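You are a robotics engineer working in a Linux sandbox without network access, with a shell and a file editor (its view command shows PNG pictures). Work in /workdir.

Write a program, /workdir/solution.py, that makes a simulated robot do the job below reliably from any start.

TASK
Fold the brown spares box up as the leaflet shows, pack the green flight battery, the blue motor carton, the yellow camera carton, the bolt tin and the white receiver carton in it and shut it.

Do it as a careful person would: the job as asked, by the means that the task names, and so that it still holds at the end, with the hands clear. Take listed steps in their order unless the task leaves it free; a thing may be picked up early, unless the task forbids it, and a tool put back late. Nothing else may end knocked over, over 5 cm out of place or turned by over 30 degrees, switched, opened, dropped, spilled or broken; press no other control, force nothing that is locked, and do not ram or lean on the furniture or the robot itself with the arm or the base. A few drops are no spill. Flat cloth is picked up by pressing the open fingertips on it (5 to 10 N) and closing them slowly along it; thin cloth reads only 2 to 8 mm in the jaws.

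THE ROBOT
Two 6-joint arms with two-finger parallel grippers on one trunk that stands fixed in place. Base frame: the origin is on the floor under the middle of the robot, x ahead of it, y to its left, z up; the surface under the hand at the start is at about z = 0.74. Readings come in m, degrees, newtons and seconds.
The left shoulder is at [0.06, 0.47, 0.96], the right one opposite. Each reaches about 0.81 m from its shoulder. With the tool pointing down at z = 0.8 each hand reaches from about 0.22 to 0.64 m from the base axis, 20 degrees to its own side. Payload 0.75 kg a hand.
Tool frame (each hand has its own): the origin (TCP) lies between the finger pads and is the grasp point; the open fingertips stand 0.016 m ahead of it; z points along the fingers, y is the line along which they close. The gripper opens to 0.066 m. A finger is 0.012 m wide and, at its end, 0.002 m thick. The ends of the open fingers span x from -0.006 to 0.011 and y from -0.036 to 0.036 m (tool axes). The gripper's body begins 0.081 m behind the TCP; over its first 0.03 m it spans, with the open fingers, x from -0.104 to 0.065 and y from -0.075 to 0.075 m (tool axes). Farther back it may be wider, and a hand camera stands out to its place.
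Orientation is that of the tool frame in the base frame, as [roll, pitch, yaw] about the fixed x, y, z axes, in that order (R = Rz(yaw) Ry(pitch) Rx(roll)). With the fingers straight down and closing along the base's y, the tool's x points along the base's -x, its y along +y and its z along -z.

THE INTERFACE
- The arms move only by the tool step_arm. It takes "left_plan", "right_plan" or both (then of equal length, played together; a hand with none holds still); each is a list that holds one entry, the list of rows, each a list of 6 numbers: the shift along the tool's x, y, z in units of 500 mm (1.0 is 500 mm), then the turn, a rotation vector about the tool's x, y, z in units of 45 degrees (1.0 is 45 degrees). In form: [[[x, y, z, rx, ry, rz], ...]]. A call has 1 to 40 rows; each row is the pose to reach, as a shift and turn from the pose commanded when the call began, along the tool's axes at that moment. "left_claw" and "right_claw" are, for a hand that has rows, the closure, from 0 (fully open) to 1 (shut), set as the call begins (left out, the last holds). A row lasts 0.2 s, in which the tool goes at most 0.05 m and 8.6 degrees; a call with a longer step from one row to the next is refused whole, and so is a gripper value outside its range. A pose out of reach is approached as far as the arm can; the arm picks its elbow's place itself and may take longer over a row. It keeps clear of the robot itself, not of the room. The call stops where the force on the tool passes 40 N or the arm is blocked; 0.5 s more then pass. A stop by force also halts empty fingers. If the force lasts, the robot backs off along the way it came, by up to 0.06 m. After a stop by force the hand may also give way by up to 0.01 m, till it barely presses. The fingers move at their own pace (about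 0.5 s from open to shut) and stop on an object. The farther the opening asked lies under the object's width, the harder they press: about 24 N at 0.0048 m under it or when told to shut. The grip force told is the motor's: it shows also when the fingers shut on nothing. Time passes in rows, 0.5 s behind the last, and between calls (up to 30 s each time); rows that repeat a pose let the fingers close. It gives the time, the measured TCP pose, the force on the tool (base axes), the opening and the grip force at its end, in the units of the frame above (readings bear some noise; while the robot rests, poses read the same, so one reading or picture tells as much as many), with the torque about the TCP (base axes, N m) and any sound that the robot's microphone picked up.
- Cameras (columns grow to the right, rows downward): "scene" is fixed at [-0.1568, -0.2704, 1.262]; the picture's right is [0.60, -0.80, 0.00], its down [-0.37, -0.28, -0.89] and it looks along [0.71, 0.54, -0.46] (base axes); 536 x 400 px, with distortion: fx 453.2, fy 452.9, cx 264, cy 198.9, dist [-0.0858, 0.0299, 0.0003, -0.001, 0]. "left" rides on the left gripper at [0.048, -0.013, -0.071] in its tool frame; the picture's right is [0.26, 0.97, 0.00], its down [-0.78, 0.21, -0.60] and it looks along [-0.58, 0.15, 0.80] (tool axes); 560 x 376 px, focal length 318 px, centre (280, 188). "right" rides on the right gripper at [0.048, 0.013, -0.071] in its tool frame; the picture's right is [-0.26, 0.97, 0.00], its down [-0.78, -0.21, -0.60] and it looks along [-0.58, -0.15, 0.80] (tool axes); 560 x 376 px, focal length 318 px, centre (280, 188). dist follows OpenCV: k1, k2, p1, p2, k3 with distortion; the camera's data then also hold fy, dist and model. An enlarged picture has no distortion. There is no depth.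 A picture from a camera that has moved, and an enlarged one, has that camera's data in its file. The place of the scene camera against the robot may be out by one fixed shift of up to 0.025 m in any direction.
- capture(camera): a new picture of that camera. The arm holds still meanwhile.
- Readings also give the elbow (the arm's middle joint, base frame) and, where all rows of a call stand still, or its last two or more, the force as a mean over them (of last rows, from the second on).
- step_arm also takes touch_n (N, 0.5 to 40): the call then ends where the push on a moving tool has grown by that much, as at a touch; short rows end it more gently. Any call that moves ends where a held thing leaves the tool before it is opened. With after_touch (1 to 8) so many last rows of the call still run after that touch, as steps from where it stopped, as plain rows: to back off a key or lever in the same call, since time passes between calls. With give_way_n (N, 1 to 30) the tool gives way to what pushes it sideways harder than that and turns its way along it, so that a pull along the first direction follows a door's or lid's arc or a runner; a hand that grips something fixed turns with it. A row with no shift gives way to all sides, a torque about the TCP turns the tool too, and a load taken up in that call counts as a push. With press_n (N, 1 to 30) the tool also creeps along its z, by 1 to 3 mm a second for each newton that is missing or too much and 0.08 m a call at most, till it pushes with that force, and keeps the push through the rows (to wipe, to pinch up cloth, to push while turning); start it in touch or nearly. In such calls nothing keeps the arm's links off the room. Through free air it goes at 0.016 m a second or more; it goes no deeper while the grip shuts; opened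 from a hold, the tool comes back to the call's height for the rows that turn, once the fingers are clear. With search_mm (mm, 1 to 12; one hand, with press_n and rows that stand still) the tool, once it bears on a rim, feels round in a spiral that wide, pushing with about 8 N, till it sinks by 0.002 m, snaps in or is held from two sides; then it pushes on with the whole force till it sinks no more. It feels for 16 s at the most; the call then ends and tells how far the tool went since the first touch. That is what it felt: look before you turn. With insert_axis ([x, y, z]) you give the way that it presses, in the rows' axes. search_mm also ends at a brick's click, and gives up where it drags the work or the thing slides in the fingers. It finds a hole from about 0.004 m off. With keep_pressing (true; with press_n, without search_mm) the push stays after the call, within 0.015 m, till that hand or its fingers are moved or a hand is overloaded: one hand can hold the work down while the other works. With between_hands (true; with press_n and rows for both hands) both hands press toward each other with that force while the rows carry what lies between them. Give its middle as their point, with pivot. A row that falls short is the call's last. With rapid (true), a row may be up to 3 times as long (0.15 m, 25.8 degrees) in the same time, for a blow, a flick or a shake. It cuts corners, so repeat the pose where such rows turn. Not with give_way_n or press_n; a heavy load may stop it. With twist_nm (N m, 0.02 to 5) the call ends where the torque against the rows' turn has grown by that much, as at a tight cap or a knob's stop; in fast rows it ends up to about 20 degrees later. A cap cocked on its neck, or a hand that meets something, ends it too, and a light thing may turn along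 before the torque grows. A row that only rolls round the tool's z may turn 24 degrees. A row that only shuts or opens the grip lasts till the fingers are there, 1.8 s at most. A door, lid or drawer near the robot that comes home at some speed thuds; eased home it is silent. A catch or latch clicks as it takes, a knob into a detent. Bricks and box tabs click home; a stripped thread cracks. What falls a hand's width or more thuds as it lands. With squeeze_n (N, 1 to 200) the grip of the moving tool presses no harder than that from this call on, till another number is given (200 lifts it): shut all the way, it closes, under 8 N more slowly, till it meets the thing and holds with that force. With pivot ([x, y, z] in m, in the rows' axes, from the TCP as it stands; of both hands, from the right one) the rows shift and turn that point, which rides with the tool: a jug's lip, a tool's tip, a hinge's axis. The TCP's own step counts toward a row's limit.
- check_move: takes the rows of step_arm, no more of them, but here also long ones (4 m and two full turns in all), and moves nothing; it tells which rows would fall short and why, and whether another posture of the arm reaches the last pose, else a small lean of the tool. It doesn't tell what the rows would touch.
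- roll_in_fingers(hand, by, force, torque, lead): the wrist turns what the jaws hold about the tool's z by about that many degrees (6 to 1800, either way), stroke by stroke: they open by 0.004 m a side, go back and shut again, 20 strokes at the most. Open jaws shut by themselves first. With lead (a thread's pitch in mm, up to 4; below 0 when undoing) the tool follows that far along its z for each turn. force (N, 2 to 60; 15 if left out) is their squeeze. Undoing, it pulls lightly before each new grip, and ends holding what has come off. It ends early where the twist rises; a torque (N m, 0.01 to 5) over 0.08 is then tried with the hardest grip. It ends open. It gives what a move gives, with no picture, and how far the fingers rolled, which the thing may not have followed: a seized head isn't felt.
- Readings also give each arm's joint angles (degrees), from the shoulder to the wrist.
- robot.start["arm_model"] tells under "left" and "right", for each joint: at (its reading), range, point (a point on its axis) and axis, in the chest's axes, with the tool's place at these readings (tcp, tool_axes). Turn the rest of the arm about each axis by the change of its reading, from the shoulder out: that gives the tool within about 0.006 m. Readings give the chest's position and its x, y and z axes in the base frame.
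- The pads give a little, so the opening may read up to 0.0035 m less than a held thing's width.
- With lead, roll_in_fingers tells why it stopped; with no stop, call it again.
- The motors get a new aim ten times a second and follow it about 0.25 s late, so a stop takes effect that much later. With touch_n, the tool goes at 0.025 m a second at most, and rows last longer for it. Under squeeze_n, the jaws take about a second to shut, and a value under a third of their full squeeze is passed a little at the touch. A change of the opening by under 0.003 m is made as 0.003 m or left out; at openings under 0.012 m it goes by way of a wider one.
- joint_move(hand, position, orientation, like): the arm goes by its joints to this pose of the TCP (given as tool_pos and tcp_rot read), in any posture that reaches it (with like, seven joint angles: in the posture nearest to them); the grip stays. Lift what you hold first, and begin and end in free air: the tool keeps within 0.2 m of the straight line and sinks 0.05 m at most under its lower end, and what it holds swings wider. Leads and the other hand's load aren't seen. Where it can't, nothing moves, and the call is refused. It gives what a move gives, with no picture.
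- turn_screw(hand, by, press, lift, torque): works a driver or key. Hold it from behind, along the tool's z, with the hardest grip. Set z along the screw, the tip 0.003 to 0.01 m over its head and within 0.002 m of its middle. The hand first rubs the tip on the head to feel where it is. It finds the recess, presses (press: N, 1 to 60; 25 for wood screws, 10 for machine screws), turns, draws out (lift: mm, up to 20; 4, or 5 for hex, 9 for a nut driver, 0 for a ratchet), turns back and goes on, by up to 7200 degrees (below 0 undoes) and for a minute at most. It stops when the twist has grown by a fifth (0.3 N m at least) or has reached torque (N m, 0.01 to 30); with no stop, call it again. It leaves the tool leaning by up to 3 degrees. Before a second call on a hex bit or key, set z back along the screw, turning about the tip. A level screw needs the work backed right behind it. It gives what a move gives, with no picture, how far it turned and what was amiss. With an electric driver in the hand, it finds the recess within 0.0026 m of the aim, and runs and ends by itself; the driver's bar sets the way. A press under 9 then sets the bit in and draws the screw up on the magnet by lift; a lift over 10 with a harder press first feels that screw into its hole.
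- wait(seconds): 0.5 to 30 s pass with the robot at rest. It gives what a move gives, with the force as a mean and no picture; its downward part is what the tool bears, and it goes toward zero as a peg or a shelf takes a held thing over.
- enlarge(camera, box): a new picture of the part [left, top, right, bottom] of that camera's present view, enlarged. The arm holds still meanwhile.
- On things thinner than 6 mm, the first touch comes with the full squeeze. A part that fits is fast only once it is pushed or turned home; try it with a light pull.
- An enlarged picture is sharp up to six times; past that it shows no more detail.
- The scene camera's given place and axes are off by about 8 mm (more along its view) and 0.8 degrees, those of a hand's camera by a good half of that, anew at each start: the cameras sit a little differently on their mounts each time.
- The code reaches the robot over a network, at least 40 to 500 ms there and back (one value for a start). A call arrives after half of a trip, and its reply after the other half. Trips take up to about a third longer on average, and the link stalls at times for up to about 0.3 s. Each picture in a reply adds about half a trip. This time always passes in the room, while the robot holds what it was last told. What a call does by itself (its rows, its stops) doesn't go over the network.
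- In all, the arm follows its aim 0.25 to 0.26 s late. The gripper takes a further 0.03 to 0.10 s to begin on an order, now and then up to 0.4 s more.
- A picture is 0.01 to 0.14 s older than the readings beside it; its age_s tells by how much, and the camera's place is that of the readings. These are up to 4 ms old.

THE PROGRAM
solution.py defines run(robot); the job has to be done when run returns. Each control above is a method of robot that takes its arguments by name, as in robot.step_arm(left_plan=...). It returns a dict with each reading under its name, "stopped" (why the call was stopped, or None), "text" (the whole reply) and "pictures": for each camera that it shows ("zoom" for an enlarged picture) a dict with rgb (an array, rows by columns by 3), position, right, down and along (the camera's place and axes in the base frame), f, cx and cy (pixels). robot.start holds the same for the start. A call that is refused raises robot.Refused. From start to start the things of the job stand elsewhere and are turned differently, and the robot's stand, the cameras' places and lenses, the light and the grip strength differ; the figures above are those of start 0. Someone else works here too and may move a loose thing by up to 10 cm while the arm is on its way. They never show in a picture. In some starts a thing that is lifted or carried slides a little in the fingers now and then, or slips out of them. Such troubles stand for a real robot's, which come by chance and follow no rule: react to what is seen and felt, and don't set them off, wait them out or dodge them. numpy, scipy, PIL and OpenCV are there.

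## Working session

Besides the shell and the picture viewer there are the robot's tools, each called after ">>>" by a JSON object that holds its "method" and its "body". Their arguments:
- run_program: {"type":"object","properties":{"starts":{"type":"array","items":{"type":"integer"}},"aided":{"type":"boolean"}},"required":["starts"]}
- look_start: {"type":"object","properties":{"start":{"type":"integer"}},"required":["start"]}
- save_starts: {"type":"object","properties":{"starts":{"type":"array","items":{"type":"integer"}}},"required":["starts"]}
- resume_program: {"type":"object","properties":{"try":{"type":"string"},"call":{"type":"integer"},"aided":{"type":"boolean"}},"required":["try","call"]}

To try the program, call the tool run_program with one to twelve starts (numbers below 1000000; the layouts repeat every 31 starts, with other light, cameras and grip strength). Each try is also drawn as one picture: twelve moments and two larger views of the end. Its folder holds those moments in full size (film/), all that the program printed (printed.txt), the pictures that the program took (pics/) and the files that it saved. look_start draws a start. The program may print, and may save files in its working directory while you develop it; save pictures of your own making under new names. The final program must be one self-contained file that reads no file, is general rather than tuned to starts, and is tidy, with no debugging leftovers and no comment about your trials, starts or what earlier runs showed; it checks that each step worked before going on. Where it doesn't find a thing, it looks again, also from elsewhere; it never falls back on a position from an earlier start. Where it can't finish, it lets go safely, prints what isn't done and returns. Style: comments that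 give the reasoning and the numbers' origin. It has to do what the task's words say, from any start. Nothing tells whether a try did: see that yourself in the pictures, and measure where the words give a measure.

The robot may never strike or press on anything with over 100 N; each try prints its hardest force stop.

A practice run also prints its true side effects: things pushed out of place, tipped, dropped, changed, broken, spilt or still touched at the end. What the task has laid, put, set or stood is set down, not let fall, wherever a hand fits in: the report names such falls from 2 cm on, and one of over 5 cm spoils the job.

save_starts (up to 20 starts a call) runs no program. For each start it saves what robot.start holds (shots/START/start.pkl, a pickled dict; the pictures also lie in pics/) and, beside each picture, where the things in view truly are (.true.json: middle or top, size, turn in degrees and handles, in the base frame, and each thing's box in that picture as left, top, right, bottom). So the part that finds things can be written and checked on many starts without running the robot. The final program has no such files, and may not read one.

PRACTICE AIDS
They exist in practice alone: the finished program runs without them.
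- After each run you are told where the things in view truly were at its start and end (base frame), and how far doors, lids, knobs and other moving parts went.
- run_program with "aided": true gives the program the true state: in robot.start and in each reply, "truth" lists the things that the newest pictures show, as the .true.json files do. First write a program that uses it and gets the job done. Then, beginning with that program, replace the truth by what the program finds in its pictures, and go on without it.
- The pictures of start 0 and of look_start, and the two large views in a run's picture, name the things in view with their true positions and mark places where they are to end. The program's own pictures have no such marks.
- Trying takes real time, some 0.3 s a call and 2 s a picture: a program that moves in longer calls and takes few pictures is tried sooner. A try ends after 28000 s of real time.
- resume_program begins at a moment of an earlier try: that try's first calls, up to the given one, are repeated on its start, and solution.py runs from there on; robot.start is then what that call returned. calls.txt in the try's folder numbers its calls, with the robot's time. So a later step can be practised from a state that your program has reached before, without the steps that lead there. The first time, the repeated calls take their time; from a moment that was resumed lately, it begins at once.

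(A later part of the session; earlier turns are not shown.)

```bash
cd /workdir && cat src/shut.py && cat exp/e49.py && wc -l src/*.py
```

```text
from pack import *
# ---------------------------------------------------------------- shutting

def with_lid(box, wall, lid, flap):
    return box.bent({"back wall": wall, "lid": lid, "lid flap": flap})


def lift_lid(bench):
    """No finger gets under the flat lid, so the flap is the handle with which the back wall is creased.
    The goods hold the floor down meanwhile. The lid's weight brings it back to about 25 degrees."""
    rig, arm, box = bench.rig, bench.rig.left, bench.box
    wall, lid = box.angle["back wall"], box.angle["lid"]

    def poses(flip, lean):
        def at(wall, lid, flap, reach=333):
            return holding(with_lid(box, wall, lid, flap), "lid flap", (0, reach), (0, -1), flip, lean)
        up = [at(*key) for key in ((15, 8, 78), (30, 10, 68), (45, 11, 60), (60, 12, 54), (75, 13, 50), (90, 16, 48))]
        return [at(wall, lid, 84, 385), at(wall, lid, 84), *up, at(70, 10, 56), at(50, 7, 64), at(28, 4, 74), at(28, 4, 74, 385)]

    above, held, *turn, away = bench.best(arm, [(abs(a) / 4, poses(f, a), poses(f, a)) for f in (1, -1) for a in range(-30, 31, 10)],
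                                          "take the flap", 30 * MM)[0]
    bench.travel(arm, above, 46 * MM)
    take_panel(rig, held)
    rig.move(arm, *turn, step=0.016)
    rig.grip(arm, 40 * MM, rows=2)
    rig.move(arm, away, step=0.02, rest=0)
    bench.box = with_lid(box, 25, 4, box.angle["lid flap"])


def close_lid(bench):
    """The rear fingertip hooks behind the lid's corner and sweeps it over. Then the jaws close on that
    corner like a fork, which bends the flap in, and carry it down till the flap is behind the front wall."""
    rig, box = bench.rig, bench.box
    wall, lid = box.angle["back wall"], box.angle["lid"]

    def on_lid(wall, lid, along, flap=0):
        """The outer face 'along' mm beyond the flap's crease, as a stance at the front wall counts."""
        frame = with_lid(box, wall, lid, flap).frame("lid flap" if along > 0 else "lid")
        return apply(inv(box.crease("front wall")) @ frame, np.array([0, 315.5 + along, 0]) * MM)[::2] / MM

    def split(slope):
        """Back wall and lid for this slope of the lid. In new card the back wall's crease gives first."""
        now = min(wall + (slope - wall - lid) * (1 if lid < 20 else 0.6), 90)
        return now, slope - now

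    sweep = []
    for slope in np.linspace(wall + lid, 95, 6) if wall + lid < 90 else [wall + lid]:
        roll = 12 * max(95 - slope, 0) / 70
        sweep.append((INNER, *on_lid(*split(slope), 0) + polar(22, roll - 90), roll, 66))
    sweep += [(INNER, *on_lid(*split(slope), -19), roll, 66)
              for slope, roll in ((110, 5), (120, 10), (130, 15), (140, 20), (147, 22)) if slope > wall + lid]
    sweep.append((INNER, *on_lid(*split(149), -40), 8, 66))
    start = [(INNER, sweep[0][1] - 30, sweep[0][2] + 90, 12, 66), (INNER, sweep[0][1] - 22, sweep[0][2], 12, 66)]
    tuck = []
    for *angles, flap in ((89, 61, 68), (88, 64, 80), (87, 67, 92), (86, 70, 104), (85, 74, 112), (85, 78, 110), (85, 81, 107), (85, 84, 104)):
        rear, front = on_lid(*angles, -39), on_lid(*angles, 35 - len(tuck) * 0.6, flap)
        dx, dz = front - rear
        tuck.append((INNER, *rear, np.degrees(np.arctan2(dz, dx)), min(np.hypot(dx, dz), 66)))
    press = [(INNER, *on_lid(90, angle, -40), 3, 66) for angle in (83, 86, 89, 90.5)]
    st = stance(bench, "front wall", start + sweep[::2] + tuck[::2] + press[-1:], most_lean=10)[0]
    bench.travel(st.arm, st.at(*start[0]), OPEN)
    st.go(rig, start[1], 0.02)
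    for key in sweep:
        st.go(rig, key, 0.01, rest=0, loaded=True)
        if np.linalg.norm(st.where(INNER) - key[1:3]) > 11:
            raise Trouble("the lid has caught on something")
    for key in tuck:
        st.go(rig, key, 0.004, width=key[4] * MM, squeeze_n=7, rest=0)
    st.go(rig, (*tuck[-1][:3], 3, 66), 0.004, width=OPEN, squeeze_n=200, rest=0)
    for key in press:
        st.go(rig, key, 0.004)
        if st.lag(key) > 4:
            break
    rig.move(st.arm, shifted(st.arm.goal, Z * 0.02), shifted(st.arm.goal, Z * 0.12), step=0.015)
    bench.box = with_lid(box, 89, 90, 88).bent({"left lid wing": 88, "right lid wing": 88})


def shut(bench):
    """Raise the lid and close it. A lid whose flap has not caught springs up, to about 45 degrees at both creases."""
    def slope():
        states = [{"back wall": wall, "lid": lid, "lid flap": flap} for wall, lid, flap in ((0, 0, 66), (25, 0, 66), (45, 45, 66))]
        angle = bench.track((0, 60, 60), {"back wall": (0, 92), "lid": (-3, 93)}, spread=(0.55, 0.15, 0), or_else=states)
        return angle["back wall"] + angle["lid"]

    def go():
        (lift_lid if bench.box.angle["back wall"] < 14 else close_lid)(bench)

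    bench.until(lambda: slope() > 176, go, "shut the lid", 4)
from dev import *
@guarded
def run(robot):
    bench=resume(robot,'081_*/ck_w.pkl'); bench.vacated=[]; rig=bench.rig
    R=rig.right; p=apply(bench.box.place,np.array([20,262,2])*MM); out=unit((p-R.chain.shoulder)*[1,1,0])
    T=tool(TIP+X*5*MM,p,rot(np.cross(out,Z),20)@-Z,np.cross(Z,out))
    bench.make_room(R,p); bench.travel(R,shifted(T,Z*.07),OPEN); rig.move(R,shifted(T,Z*.01),step=.02,rest=0); rig.move(R,T,step=.005,rest=0)
    R.press,R.press_at,R.drag,R.pinning=14,TIP,np.zeros(3),True; rig.play({R:[R.aim]},loaded=True)
    for n in ('left back ear','right back ear'):
        bench.box=bench.box.bent({n:78}); bench.until=lambda done,go,*a: (go(),done())
        try: fold_ear(bench,n); del bench.until
        except Trouble as t: say(t)
    unpin(bench); say(angles())
    for n in ('left lid wing','right lid wing'): crease(bench,n)
    checkpoint('e',bench)
    pack(bench); checkpoint('p',bench); CUR['high']=.4
    G=globals(); f=G['close_lid']
    def g(bench): checkpoint('l%d'%rig.robot.n,bench); rig.look(); f(bench); say(angles()); snap(rig,'c',bench.box.place[:3,3]+[0,0,.04])
    G['close_lid']=g
    try: shut(bench)
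    except Trouble as t: say(t)
    bench.travel(rig.left,PARK); rig.call('wait',seconds=10); snap(rig,'end',bench.box.place[:3,3]+[0,0,.04]); say(angles())
  278 src/arm.py
  201 src/bench.py
   56 src/blank.py
   74 src/box.py
  473 src/fold.py
   94 src/goods.py
  134 src/kin.py
   34 src/lens.py
  154 src/pack.py
  164 src/see.py
   88 src/shut.py
   64 src/survey.py
  154 src/track.py
 1968 total
```

```bash
cd /workdir && W=260 ./dt 087 24 | awk '/CK p/{f=1} f' | grep -v -E "swing|best" | cut -c1-230 | head -120; ls runs/087_start24/ runs/087_start24/film
```

```text
CK p 887 1701s
 889 1708s l take_panel [2. 292.6 21.8] [2.4 338.3 17.] w=45.9 g=0 F=[-2. 2. 4.] | LBE=85 LLW=84 LF=72 RBE=86 RLW=83 RS=89 @418,337,1,175
 890 1710s l grip<take_panel [1.4 318.2 17.7] [1.4 320.1 17.5] w=1.9 g=25 F=[1. 0. 7.] | LBE=85 LLW=84 LF=83 RBE=86 RLW=83 RS=89 @418,342,1,175
 891 1719s l lift_lid [4.5 211.4 204.4] [4.6 213. 205.5] w=1.9 g=25 F=[9. -6. -2.] | BW=49 LBE=86 LLW=84 LS=89 L=4 LF=68 RBE=86 RLW=83 RS=89 @419,356,6,176
 892 1721s l lift_lid [3.3 278.9 132.5] [3.3 280.8 133.] w=1.9 g=25 F=[8. -9. -0.] | BW=30 LBE=86 LLW=84 LS=89 LF=75 RBE=86 RLW=83 RS=89 @416,342,2,176
 893 1722s l grip<lift_lid [2.8 262.1 127.7] [3.6 300.5 138.9] w=40.0 g=0 F=[7. -8. -0.] | BW=24 LBE=86 LLW=84 LS=89 LF=73 RBE=86 RLW=83 RS=89 @416,342,1,176
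 894 1724s l lift_lid [3.2 248.5 178.4] [3.9 287. 189.5] w=40.0 g=0 F=[0. 0. -7.] | BW=24 LBE=86 LLW=84 LS=89 LF=73 RBE=86 RLW=83 RS=89 @416,342,1,176
 898 1732s fit 0.96*4 e -2,-1,-0.5 @416,347,176 BW 25/24 L -2/-1
CK l898 898 1732s
 901 1742s l go [3.2 246. 80.7] [3.7 310.3 66.6] w=65.9 g=0 F=[3. -3. 3.] | BW=24 LBE=86 LLW=84 LS=89 LF=73 RBE=86 RLW=83 RS=89 @416,342,1,176
 902 1743s l go [2.1 226.5 83.7] [2.9 291. 70.] w=65.9 g=0 F=[-13. 14. -3.] | BW=24 LBE=86 LLW=84 LS=89 LF=73 RBE=86 RLW=83 RS=89 @416,342,1,176
 903 1745s l go [-0. 199.6 129.1] [0.3 264.5 117.9] w=65.9 g=0 F=[-11. 12. -3.] | BW=37 LBE=86 LLW=84 LS=89 LF=72 RBE=86 RLW=83 RS=89 @416,342,1,176
 904 1747s l go [0.5 160.9 164.4] [1. 226.3 156.2] w=65.9 g=1 F=[-12. 10. -0.] | BW=50 LBE=86 LLW=84 LS=89 L=3 LF=72 RBE=86 RLW=83 RS=89 @416,342,1,176
 905 1749s l go [-0.7 113.2 191.3] [-0.4 178.8 185.7] w=65.9 g=0 F=[-12. 9. 0.] | BW=62 LBE=87 LLW=84 LS=89 L=5 LF=72 RBE=88 RLW=83 RS=89 @416,342,1,176
 906 1751s l go [-1.5 60.5 203.3] [-1.1 126.4 200.6] w=65.9 g=0 F=[-12. 7. 0.] | BW=75 LBE=88 LLW=84 LS=89 L=7 LF=72 RBE=88 RLW=83 RS=89 @416,342,1,176
 907 1752s l go [-1.7 11.5 204.5] [-0.9 77.4 204.8] w=65.9 g=0 F=[-11. 5. 0.] | BW=88 LBE=89 LLW=84 LS=89 L=8 LF=72 RBE=90 RLW=83 WT=81 @416,342,1,176
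 908 1754s l go [-2.8 -14.2 205.3] [-1.1 51.5 200.1] w=65.9 g=0 F=[-11. 5. 0.] | BW=90 LBE=90 LLW=84 LS=89 L=15 LF=72 RBE=90 RLW=83 WT=81 @417,353,1,177
 909 1755s l go [-3.3 -30.9 200.9] [-1.8 34.1 190.1] w=65.9 g=0 F=[-0. 2. 6.] | BW=90 FW=90 IW=98 LLW=84 LS=89 L=22 LF=72 RLW=83 WT=81 @419,359,1,177
 910 1756s l go [-3.8 -53.1 189.8] [-2.4 10.6 173.2] w=65.9 g=0 F=[-1. 2. 6.] | FW=90 IW=98 LLW=84 LS=89 L=34 LF=72 RLW=83 RS=89 WT=81 @419,359,1,177
 911 1758s l go [-3.2 -71.4 176.9] [-1.7 -9.4 154.6] w=65.9 g=0 F=[-2. 3. 5.] | FW=90 IW=98 LLW=85 LS=89 L=44 LF=72 RLW=86 RS=89 WT=81 @419,359,1,177
 912 1759s l go [-3.7 -82.4 164.5] [-2.4 -21.2 140.1] w=65.9 g=0 F=[-1. 1. 5.] | FW=90 IW=98 LLW=86 LS=89 L=52 LF=72 RLW=87 RS=89 WT=81 @419,358,1,177
 913 1760s l go [-3.4 -73.2 132.6] [-1.6 -8. 123.3] w=65.9 g=0 F=[-10. 2. 0.] | FW=90 IW=98 LLW=87 LS=89 L=54 LF=79 RLW=87 RS=89 WT=81 @419,358,1,177
 914 1762s l go [-2.8 -73.1 120.5] [-1.2 -9.8 122.4] w=63.3 g=0 F=[-10. 1. 1.] | FW=90 IW=98 LLW=87 LS=89 L=56 LF=90 RLW=87 RS=89 WT=81 @419,358,1,177
 915 1764s l go [-3.4 -68.4 108.4] [-2.1 -11.9 117.5] w=57.3 g=0 F=[-1. -0. 6.] | FW=90 IW=98 LLW=87 LS=89 L=60 LF=103 RLW=87 RS=89 WT=81 @419,358,1,177
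 916 1765s l go [-3.2 -62.7 99.5] [-2.1 -12.4 113.7] w=52.2 g=0 F=[-2. -1. 6.] | FW=90 IW=98 LLW=87 LS=89 L=67 LF=109 RLW=87 RS=89 WT=81 @419,358,1,177
 917 1767s l go [-4.1 -63.1 91.3] [-2.9 -19.2 109.] w=47.4 g=0 F=[-2. -0. 6.] | FW=90 IW=98 LLW=87 LS=89 L=69 LF=113 RLW=87 RS=89 WT=81 @418,352,1,177
 918 1768s l go [-3.9 -61.3 82.5] [-3. -23.7 102.3] w=42.5 g=1 F=[1. -0. 4.] | FW=90 IW=98 LLW=87 LS=89 L=72 LF=119 RLW=87 RS=89 WT=81 @417,349,1,177
 919 1769s l go [-3.8 -63.5 73.9] [-2.7 -26.9 95.4] w=42.5 g=2 F=[-2. -0. 5.] | FW=90 IW=98 LLW=87 LS=89 L=74 LF=119 RLW=88 RS=89 WT=81 @417,349,1,177
 920 1771s l go [-3. -67.6 64.1] [-2.2 -30.2 87.3] w=44.0 g=2 F=[-1. -2. 5.] | FW=90 IW=98 LLW=87 LS=89 L=78 LF=116 RLW=88 RS=89 WT=81 @417,348,1,177
 921 1772s l go [-2.6 -69.4 55.3] [-1.7 -31.9 79.8] w=44.8 g=1 F=[4. -0. 5.] | FW=90 IW=98 LLW=87 LS=89 L=81 LF=114 RLW=88 RS=89 WT=81 @417,347,1,177
 922 1777s l go [-4. -97.6 83.8] [-3.4 -31.7 81.] w=65.9 g=0 F=[2. -0. -5.] | FW=90 IW=98 LLW=87 LS=89 L=77 LF=73 RLW=88 RS=89 WT=81 @417,347,1,176
 923 1778s l go [-3.7 -102.2 74.7] [-3. -36.4 71.4] w=65.9 g=0 F=[0. 2. 5.] | FW=90 IW=98 LLW=88 LS=89 L=81 LF=68 RLW=88 RS=89 WT=81 @417,347,1,176
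 924 1779s l go [-3.6 -103. 68.] [-3. -37.1 64.8] w=65.9 g=0 F=[-2. 1. 7.] | FW=90 IW=98 LLW=88 LS=89 L=84 LF=55 RLW=88 RS=89 WT=81 @417,347,1,176
 925 1781s l go [-3.4 -103.3 63.] [-2.8 -37.5 59.8] w=65.9 g=0 F=[-1. -0. 11.] | FW=90 IW=98 LLW=88 LS=89 L=86 LF=38 RLW=88 RS=89 WT=81 @417,347,1,176
 926 1782s l go [-3.5 -102.9 60.5] [-2.9 -37.5 57.4] w=65.5 g=0 F=[2. -2. 13.] | FW=90 IW=98 LLW=88 LS=89 L=87 LF=24 RLW=88 RS=89 WT=81 @417,347,1,176
 927 1784s l close_lid [-4.1 -103.2 177.1] [-3.5 -37.3 173.8] w=65.9 g=0 F=[0. -0. -6.] | FW=90 IW=98 LLW=87 LS=89 L=69 LF=49 RLW=87 RS=89 WT=81 @417,347,1,176
FW=90 IW=98 LLW=87 LS=89 L=69 LF=49 RLW=87 RS=89 WT=81
 933 1794s fit 0.85*9 e -1,4,-0.1 @415,348,176 BW 90/84 L 63/69
CK l933 933 1794s
 936 1807s l go [2.9 -99.5 126.3] [3.3 -35. 112.7] w=65.9 g=0 F=[-0. 0. 5.] | BW=85 FW=90 IW=98 LLW=87 LS=89 L=71 LF=49 RBE=89 RLW=87 RS=89 WT=81 @417,347,1,176
 937 1808s l go [2.7 -122.3 112.] [3. -56.4 112.] w=65.9 g=1 F=[-9. 1. -0.] | BW=86 FW=90 IW=98 LLW=87 LS=89 L=72 LF=49 RBE=89 RLW=87 RS=89 WT=81 @417,347,1,176
 938 1810s l go [2.6 -81.7 131.6] [2.6 -16.4 122.9] w=65.9 g=0 F=[10. -1. -1.] | BW=84 FW=90 IW=98 LLW=87 LS=89 L=69 LF=49 RBE=89 RLW=87 RS=89 WT=81 @417,347,1,176
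 939 1812s l go [2.7 -82. 121.4] [2.9 -19.2 123.4] w=62.9 g=0 F=[-11. 0. -2.] | BW=84 FW=90 IW=98 LLW=87 LS=89 L=69 LF=50 RBE=89 RLW=87 RS=89 WT=81 @417,347,1,176
 940 1813s l go [3.5 -80.2 109.5] [3.6 -21.1 118.9] w=59.9 g=0 F=[-3. -1. 5.] | BW=85 FW=90 IW=98 LLW=87 LS=89 L=70 LF=67 RBE=89 RLW=87 RS=89 WT=81 @417,347,1,176
 941 1815s l go [4. -77.8 99.4] [3.8 -25.5 114.2] w=54.4 g=1 F=[-1. -1. 6.] | BW=85 FW=90 IW=98 LLW=87 LS=89 L=72 LF=82 RBE=89 RLW=87 RS=89 WT=81 @417,345,1,176
 942 1816s l go [3.6 -78.1 92.3] [3.6 -32.9 110.6] w=48.8 g=1 F=[1. -1. 3.] | BW=85 FW=90 IW=98 LLW=87 LS=89 L=73 LF=86 RBE=89 RLW=87 RS=89 WT=81 @417,339,1,176
 943 1818s l go [3.4 -80.5 83.5] [3.4 -42.5 103.4] w=42.9 g=1 F=[2. -0. 4.] | BW=86 FW=90 IW=98 LLW=87 LS=89 L=76 LF=85 RBE=89 RLW=88 RS=89 WT=81 @416,333,1,176
 944 1819s l go [4.4 -82.6 72.] [4.3 -45.6 93.6] w=42.9 g=0 F=[5. 1. 4.] | BW=86 FW=90 IW=98 LLW=87 LS=89 L=78 LF=88 RBE=89 RLW=88 RS=89 WT=81 @416,332,1,176
 945 1820s l go [3.3 -84. 65.8] [3.3 -47.2 88.6] w=43.3 g=1 F=[1. -1. 7.] | BW=86 FW=90 IW=98 LLW=88 LS=89 L=79 LF=88 RBE=89 RLW=88 RS=89 WT=81 @416,332,1,176
 946 1822s l go [2.7 -85.7 60.8] [3.1 -46.2 87.] w=47.4 g=6 F=[11. -1. 17.] | BW=86 FW=90 IW=96 LLW=88 LS=89 L=79 LF=87 RBE=89 RLW=88 RS=89 WT=84 @416,332,1,176
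 STOP 947 row 17 (left hand):  49 N (the reading
 947 1825s l go [2.2 -86.2 114.6] [2.1 -20.8 125.2] w=66.2 g=1 F=[3. -0. 8.] | BW=83 FW=90 IW=96 LLW=87 LS=89 L=64 LF=61 RBE=89 RLW=87 RS=89 WT=84 @423,332,1,173
 PRINT shut the lid: row 17 (left hand):  49 N 
 948 1826s l withdraw [1.6 -85.1 115.8] [1.7 -19.8 126.6] w=66.2 g=1 F=[4. 2. -2.] | BW=84 FW=90 IW=96 LLW=87 LS=89 L=64 LF=62 RBE=89 RLW=87 RS=89 WT=84 @423,333,1,173
 949 1829s l withdraw [0.9 -88.1 197.6] [1.1 -23.4 207.4] w=65.5 g=0 F=[-1. 0. -6.] | BW=51 FW=90 IW=96 LLW=84 LS=89 L=51 LF=62 RBE=86 RLW=83 RS=89 WT=84 @424,337,1,174
 WITHDRAW left Stopped('row 17 (left hand):  49 N 
 954 1839s fit 0.82*9 e -0,-2,-1.1 @422,343,173 BW 48/51 L 54/51
CK l954 954 1839s
 957 1851s l go [0. 49. 203.] [1.6 113. 189.4] w=65.5 g=1 F=[-1. 2. 6.] | BW=45 IW=96 LLW=84 LS=89 L=57 LF=84 RBE=86 RLW=83 RS=89 WT=84 @424,337,1,174
 958 1852s l go [-0.4 24.8 189.2] [1. 90.3 188.8] w=65.5 g=0 F=[-11. 4. 1.] | BW=48 IW=96 LLW=84 LS=89 L=63 LF=88 RBE=86 RLW=83 RS=89 WT=84 @424,337,1,174
 959 1853s l go [0.1 4. 193.1] [1.4 69.3 187.5] w=65.5 g=0 F=[-1. 1. -5.] | BW=53 IW=96 LLW=84 LS=89 L=63 LF=72 RBE=87 RLW=83 RS=89 WT=84 @424,337,1,174
 960 1855s l go [-1.5 -21.7 193.5] [-0.3 42.8 182.3] w=65.5 g=0 F=[-10. 4. -1.] | BW=60 IW=96 LLW=84 LS=89 L=58 LF=65 RBE=87 RLW=83 RS=89 WT=84 @424,337,1,174
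 961 1856s l go [-1.7 -17.2 185.] [-0.2 46.5 168.3] w=65.9 g=1 F=[-2. 2. 5.] | BW=61 IW=96 LLW=84 LS=89 L=59 LF=65 RBE=87 RLW=82 RS=89 WT=84 @428,365,1,174
 962 1857s l go [-2.5 -17.9 185.2] [-0.9 45.2 165.4] w=66.2 g=2 F=[-4. 11. 30.] | BW=62 IW=96 LLW=84 LS=89 L=59 LF=62 RBE=87 RLW=81 RS=89 WT=84 @431,374,1,174
 PRINT shut the lid: the lid has caught on something
 966 1867s fit 0.64*9 e -2,31,-0.4 @434,358,181 BW 93/52 L 12/52
could not shut the lid
FW=90 IW=96 LLW=84 L=52 LF=63 RFE=90 RLW=81 RS=89 WT=84
runs/087_start24/:
calls.txt
ck_e.pkl
ck_l898.pkl
ck_l933.pkl
ck_l954.pkl
ck_p.pkl
detail.txt
film
film.png
log.txt
pics
printed.txt
rf_0579.pkl
rf_0586.pkl
rf_0590.pkl
rf_0597.pkl
rf_0603.pkl
rf_0618.pkl
rf_0633.pkl
rf_0637.pkl
rf_0653.pkl
rf_0668.pkl
rf_0683.pkl
rf_0721.pkl
rf_0763.pkl
rf_0804.pkl
rf_0846.pkl
rf_0885.pkl
rf_0898.pkl
rf_0933.pkl
rf_0954.pkl
rf_0966.pkl
s_929_c.png
s_969_end.png
solution.py

runs/087_start24/film:
00_1061s.png
01_1122s.png
02_1244s.png
03_1310s.png
04_1384s.png
05_1458s.png
06_1620s.png
07_1707s.png
08_1735s.png
09_1785s.png
10_1847s.png
11_1889s.png
```

```bash
cd /workdir && ls runs/ | tail -40 && ls runs/066_start6 && grep -n "def tuck" -A40 runs/066_start6/solution.py | head -90; cat runs/066_start6/printed.txt | cut -c1-220 | tail -40
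```

```text
057_start6
058_start6
059_start6
060_start6
061_start6
062_start6
063_start6
064_start6
065_start6
066_start6
067_start6
068_start1
068_start20
068_start24
068_start26
069_start1
069_start20
069_start24
069_start26
070_start26
071_start26
072_start20
073_start1
073_start20
073_start24
073_start26
074_start24
075_start24
076_start24
077_start24
078_start24
079_start24
080_start24
081_start24
082_start24
083_start24
084_start24
085_start24
086_start24
087_start24
calls.txt
detail.txt
film
film.png
log.txt
pics
printed.txt
s_696_t.png
s_700_t.png
s_706_p.png
s_709_end.png
solution.py
1140:def tuck_keys(box, st):
1141-    keys = []
1142-    for wall, lid, flap, a, b in ((89, 61, 68, 40, 36), (88, 64, 80, 40, 35), (87, 67, 92, 39, 34), (86, 70, 104, 38, 33), (85, 74, 112, 38, 32),
1143-                                  (85, 78, 110, 38, 31), (85, 81, 107, 38, 30), (85, 84, 104, 38, 29)):
1144-        rear, front = on_lid(box, st, wall, lid, -a), on_lid(box, st, wall, lid, b, flap)
1145-        dx, dz = front - rear
1146-        keys.append((st.INNER, *rear, np.degrees(np.arctan2(dz, dx)), min(np.hypot(dx, dz), 66)))
1147-    return keys
1148-
1149-
1150-import pickle, sys, time
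1151-np.set_printoptions(precision=1,suppress=True,linewidth=200)
1152-LOG=open('log.txt','w')
1153-def say(*a): print(*a,file=LOG,flush=True)
1154-KNOWN={}
1155-class Spy:
1156-    def __init__(s,robot,n=0): s.r=robot; s.n=n; s.start=robot.start; s.Refused=robot.Refused; s.last=robot.start; s.t=0; s.truth=robot.start.get('truth')
1157-    def __getattr__(s,name):
1158-        def f(**k):
1159-            s.n+=1; r=getattr(s.r,name)(**k); s.last=r; s.t=r.get('time',s.t); s.truth=r.get('truth',s.truth); s.fresh={t['name'] for t in s.truth or []}; KNOWN.update({t['name'].replace('brown spares box','').strip():t for t in s.truth or []})
1160-            if r.get('stopped'): say('   STOP',s.n,r['stopped'][11:70])
1161-            for l in r['text'].split('\n'):
1162-                if any(w in l for w in ('sound','click','thud','heard','short','slid')): say('   TXT',s.n,l[:200])
1163-            return r
1164-        return f
1165-def checkpoint(name,rig,**extra):
1166-    spy=rig.robot; rig.robot=None
1167-    pickle.dump(dict(n=spy.n,arms=[a.__dict__|{'chain':a.chain.__dict__} for a in rig.arms],extra=extra,known=KNOWN),open(f'ck_{name}.pkl','wb')); rig.robot=spy
1168-    say('CHECKPOINT',name,spy.n)
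1169-def restore(robot,path):
1170-    d=pickle.load(open(path,'rb')); rig=Rig.__new__(Rig); rig.robot=Spy(robot,d['n']); rig.text=''; rig.arms=[]; KNOWN.update(d.get('known',{}))
1171-    for v in d['arms']:
1172-        a=Arm.__new__(Arm); a.__dict__=dict(v); a.chain=Chain.__new__(Chain); a.chain.__dict__=v['chain']; rig.arms.append(a)
1173-    rig.left,rig.right=rig.arms
1174-    return rig,d['extra']
1175-def things(rig): return {t['name'].replace('brown spares box','').strip():t for t in rig.robot.truth or []}
1176-def known(**k):
1177-    for n,v in k.items(): KNOWN.setdefault(n.replace('_',' '),{'now':v})
1178-def true_box(rig):
1179-    b=things(rig)['']; return on_table(*b['centre'][:2],np.radians(b['yaw']),0.74)
1180-def snap(rig,name,P,w=70):
```

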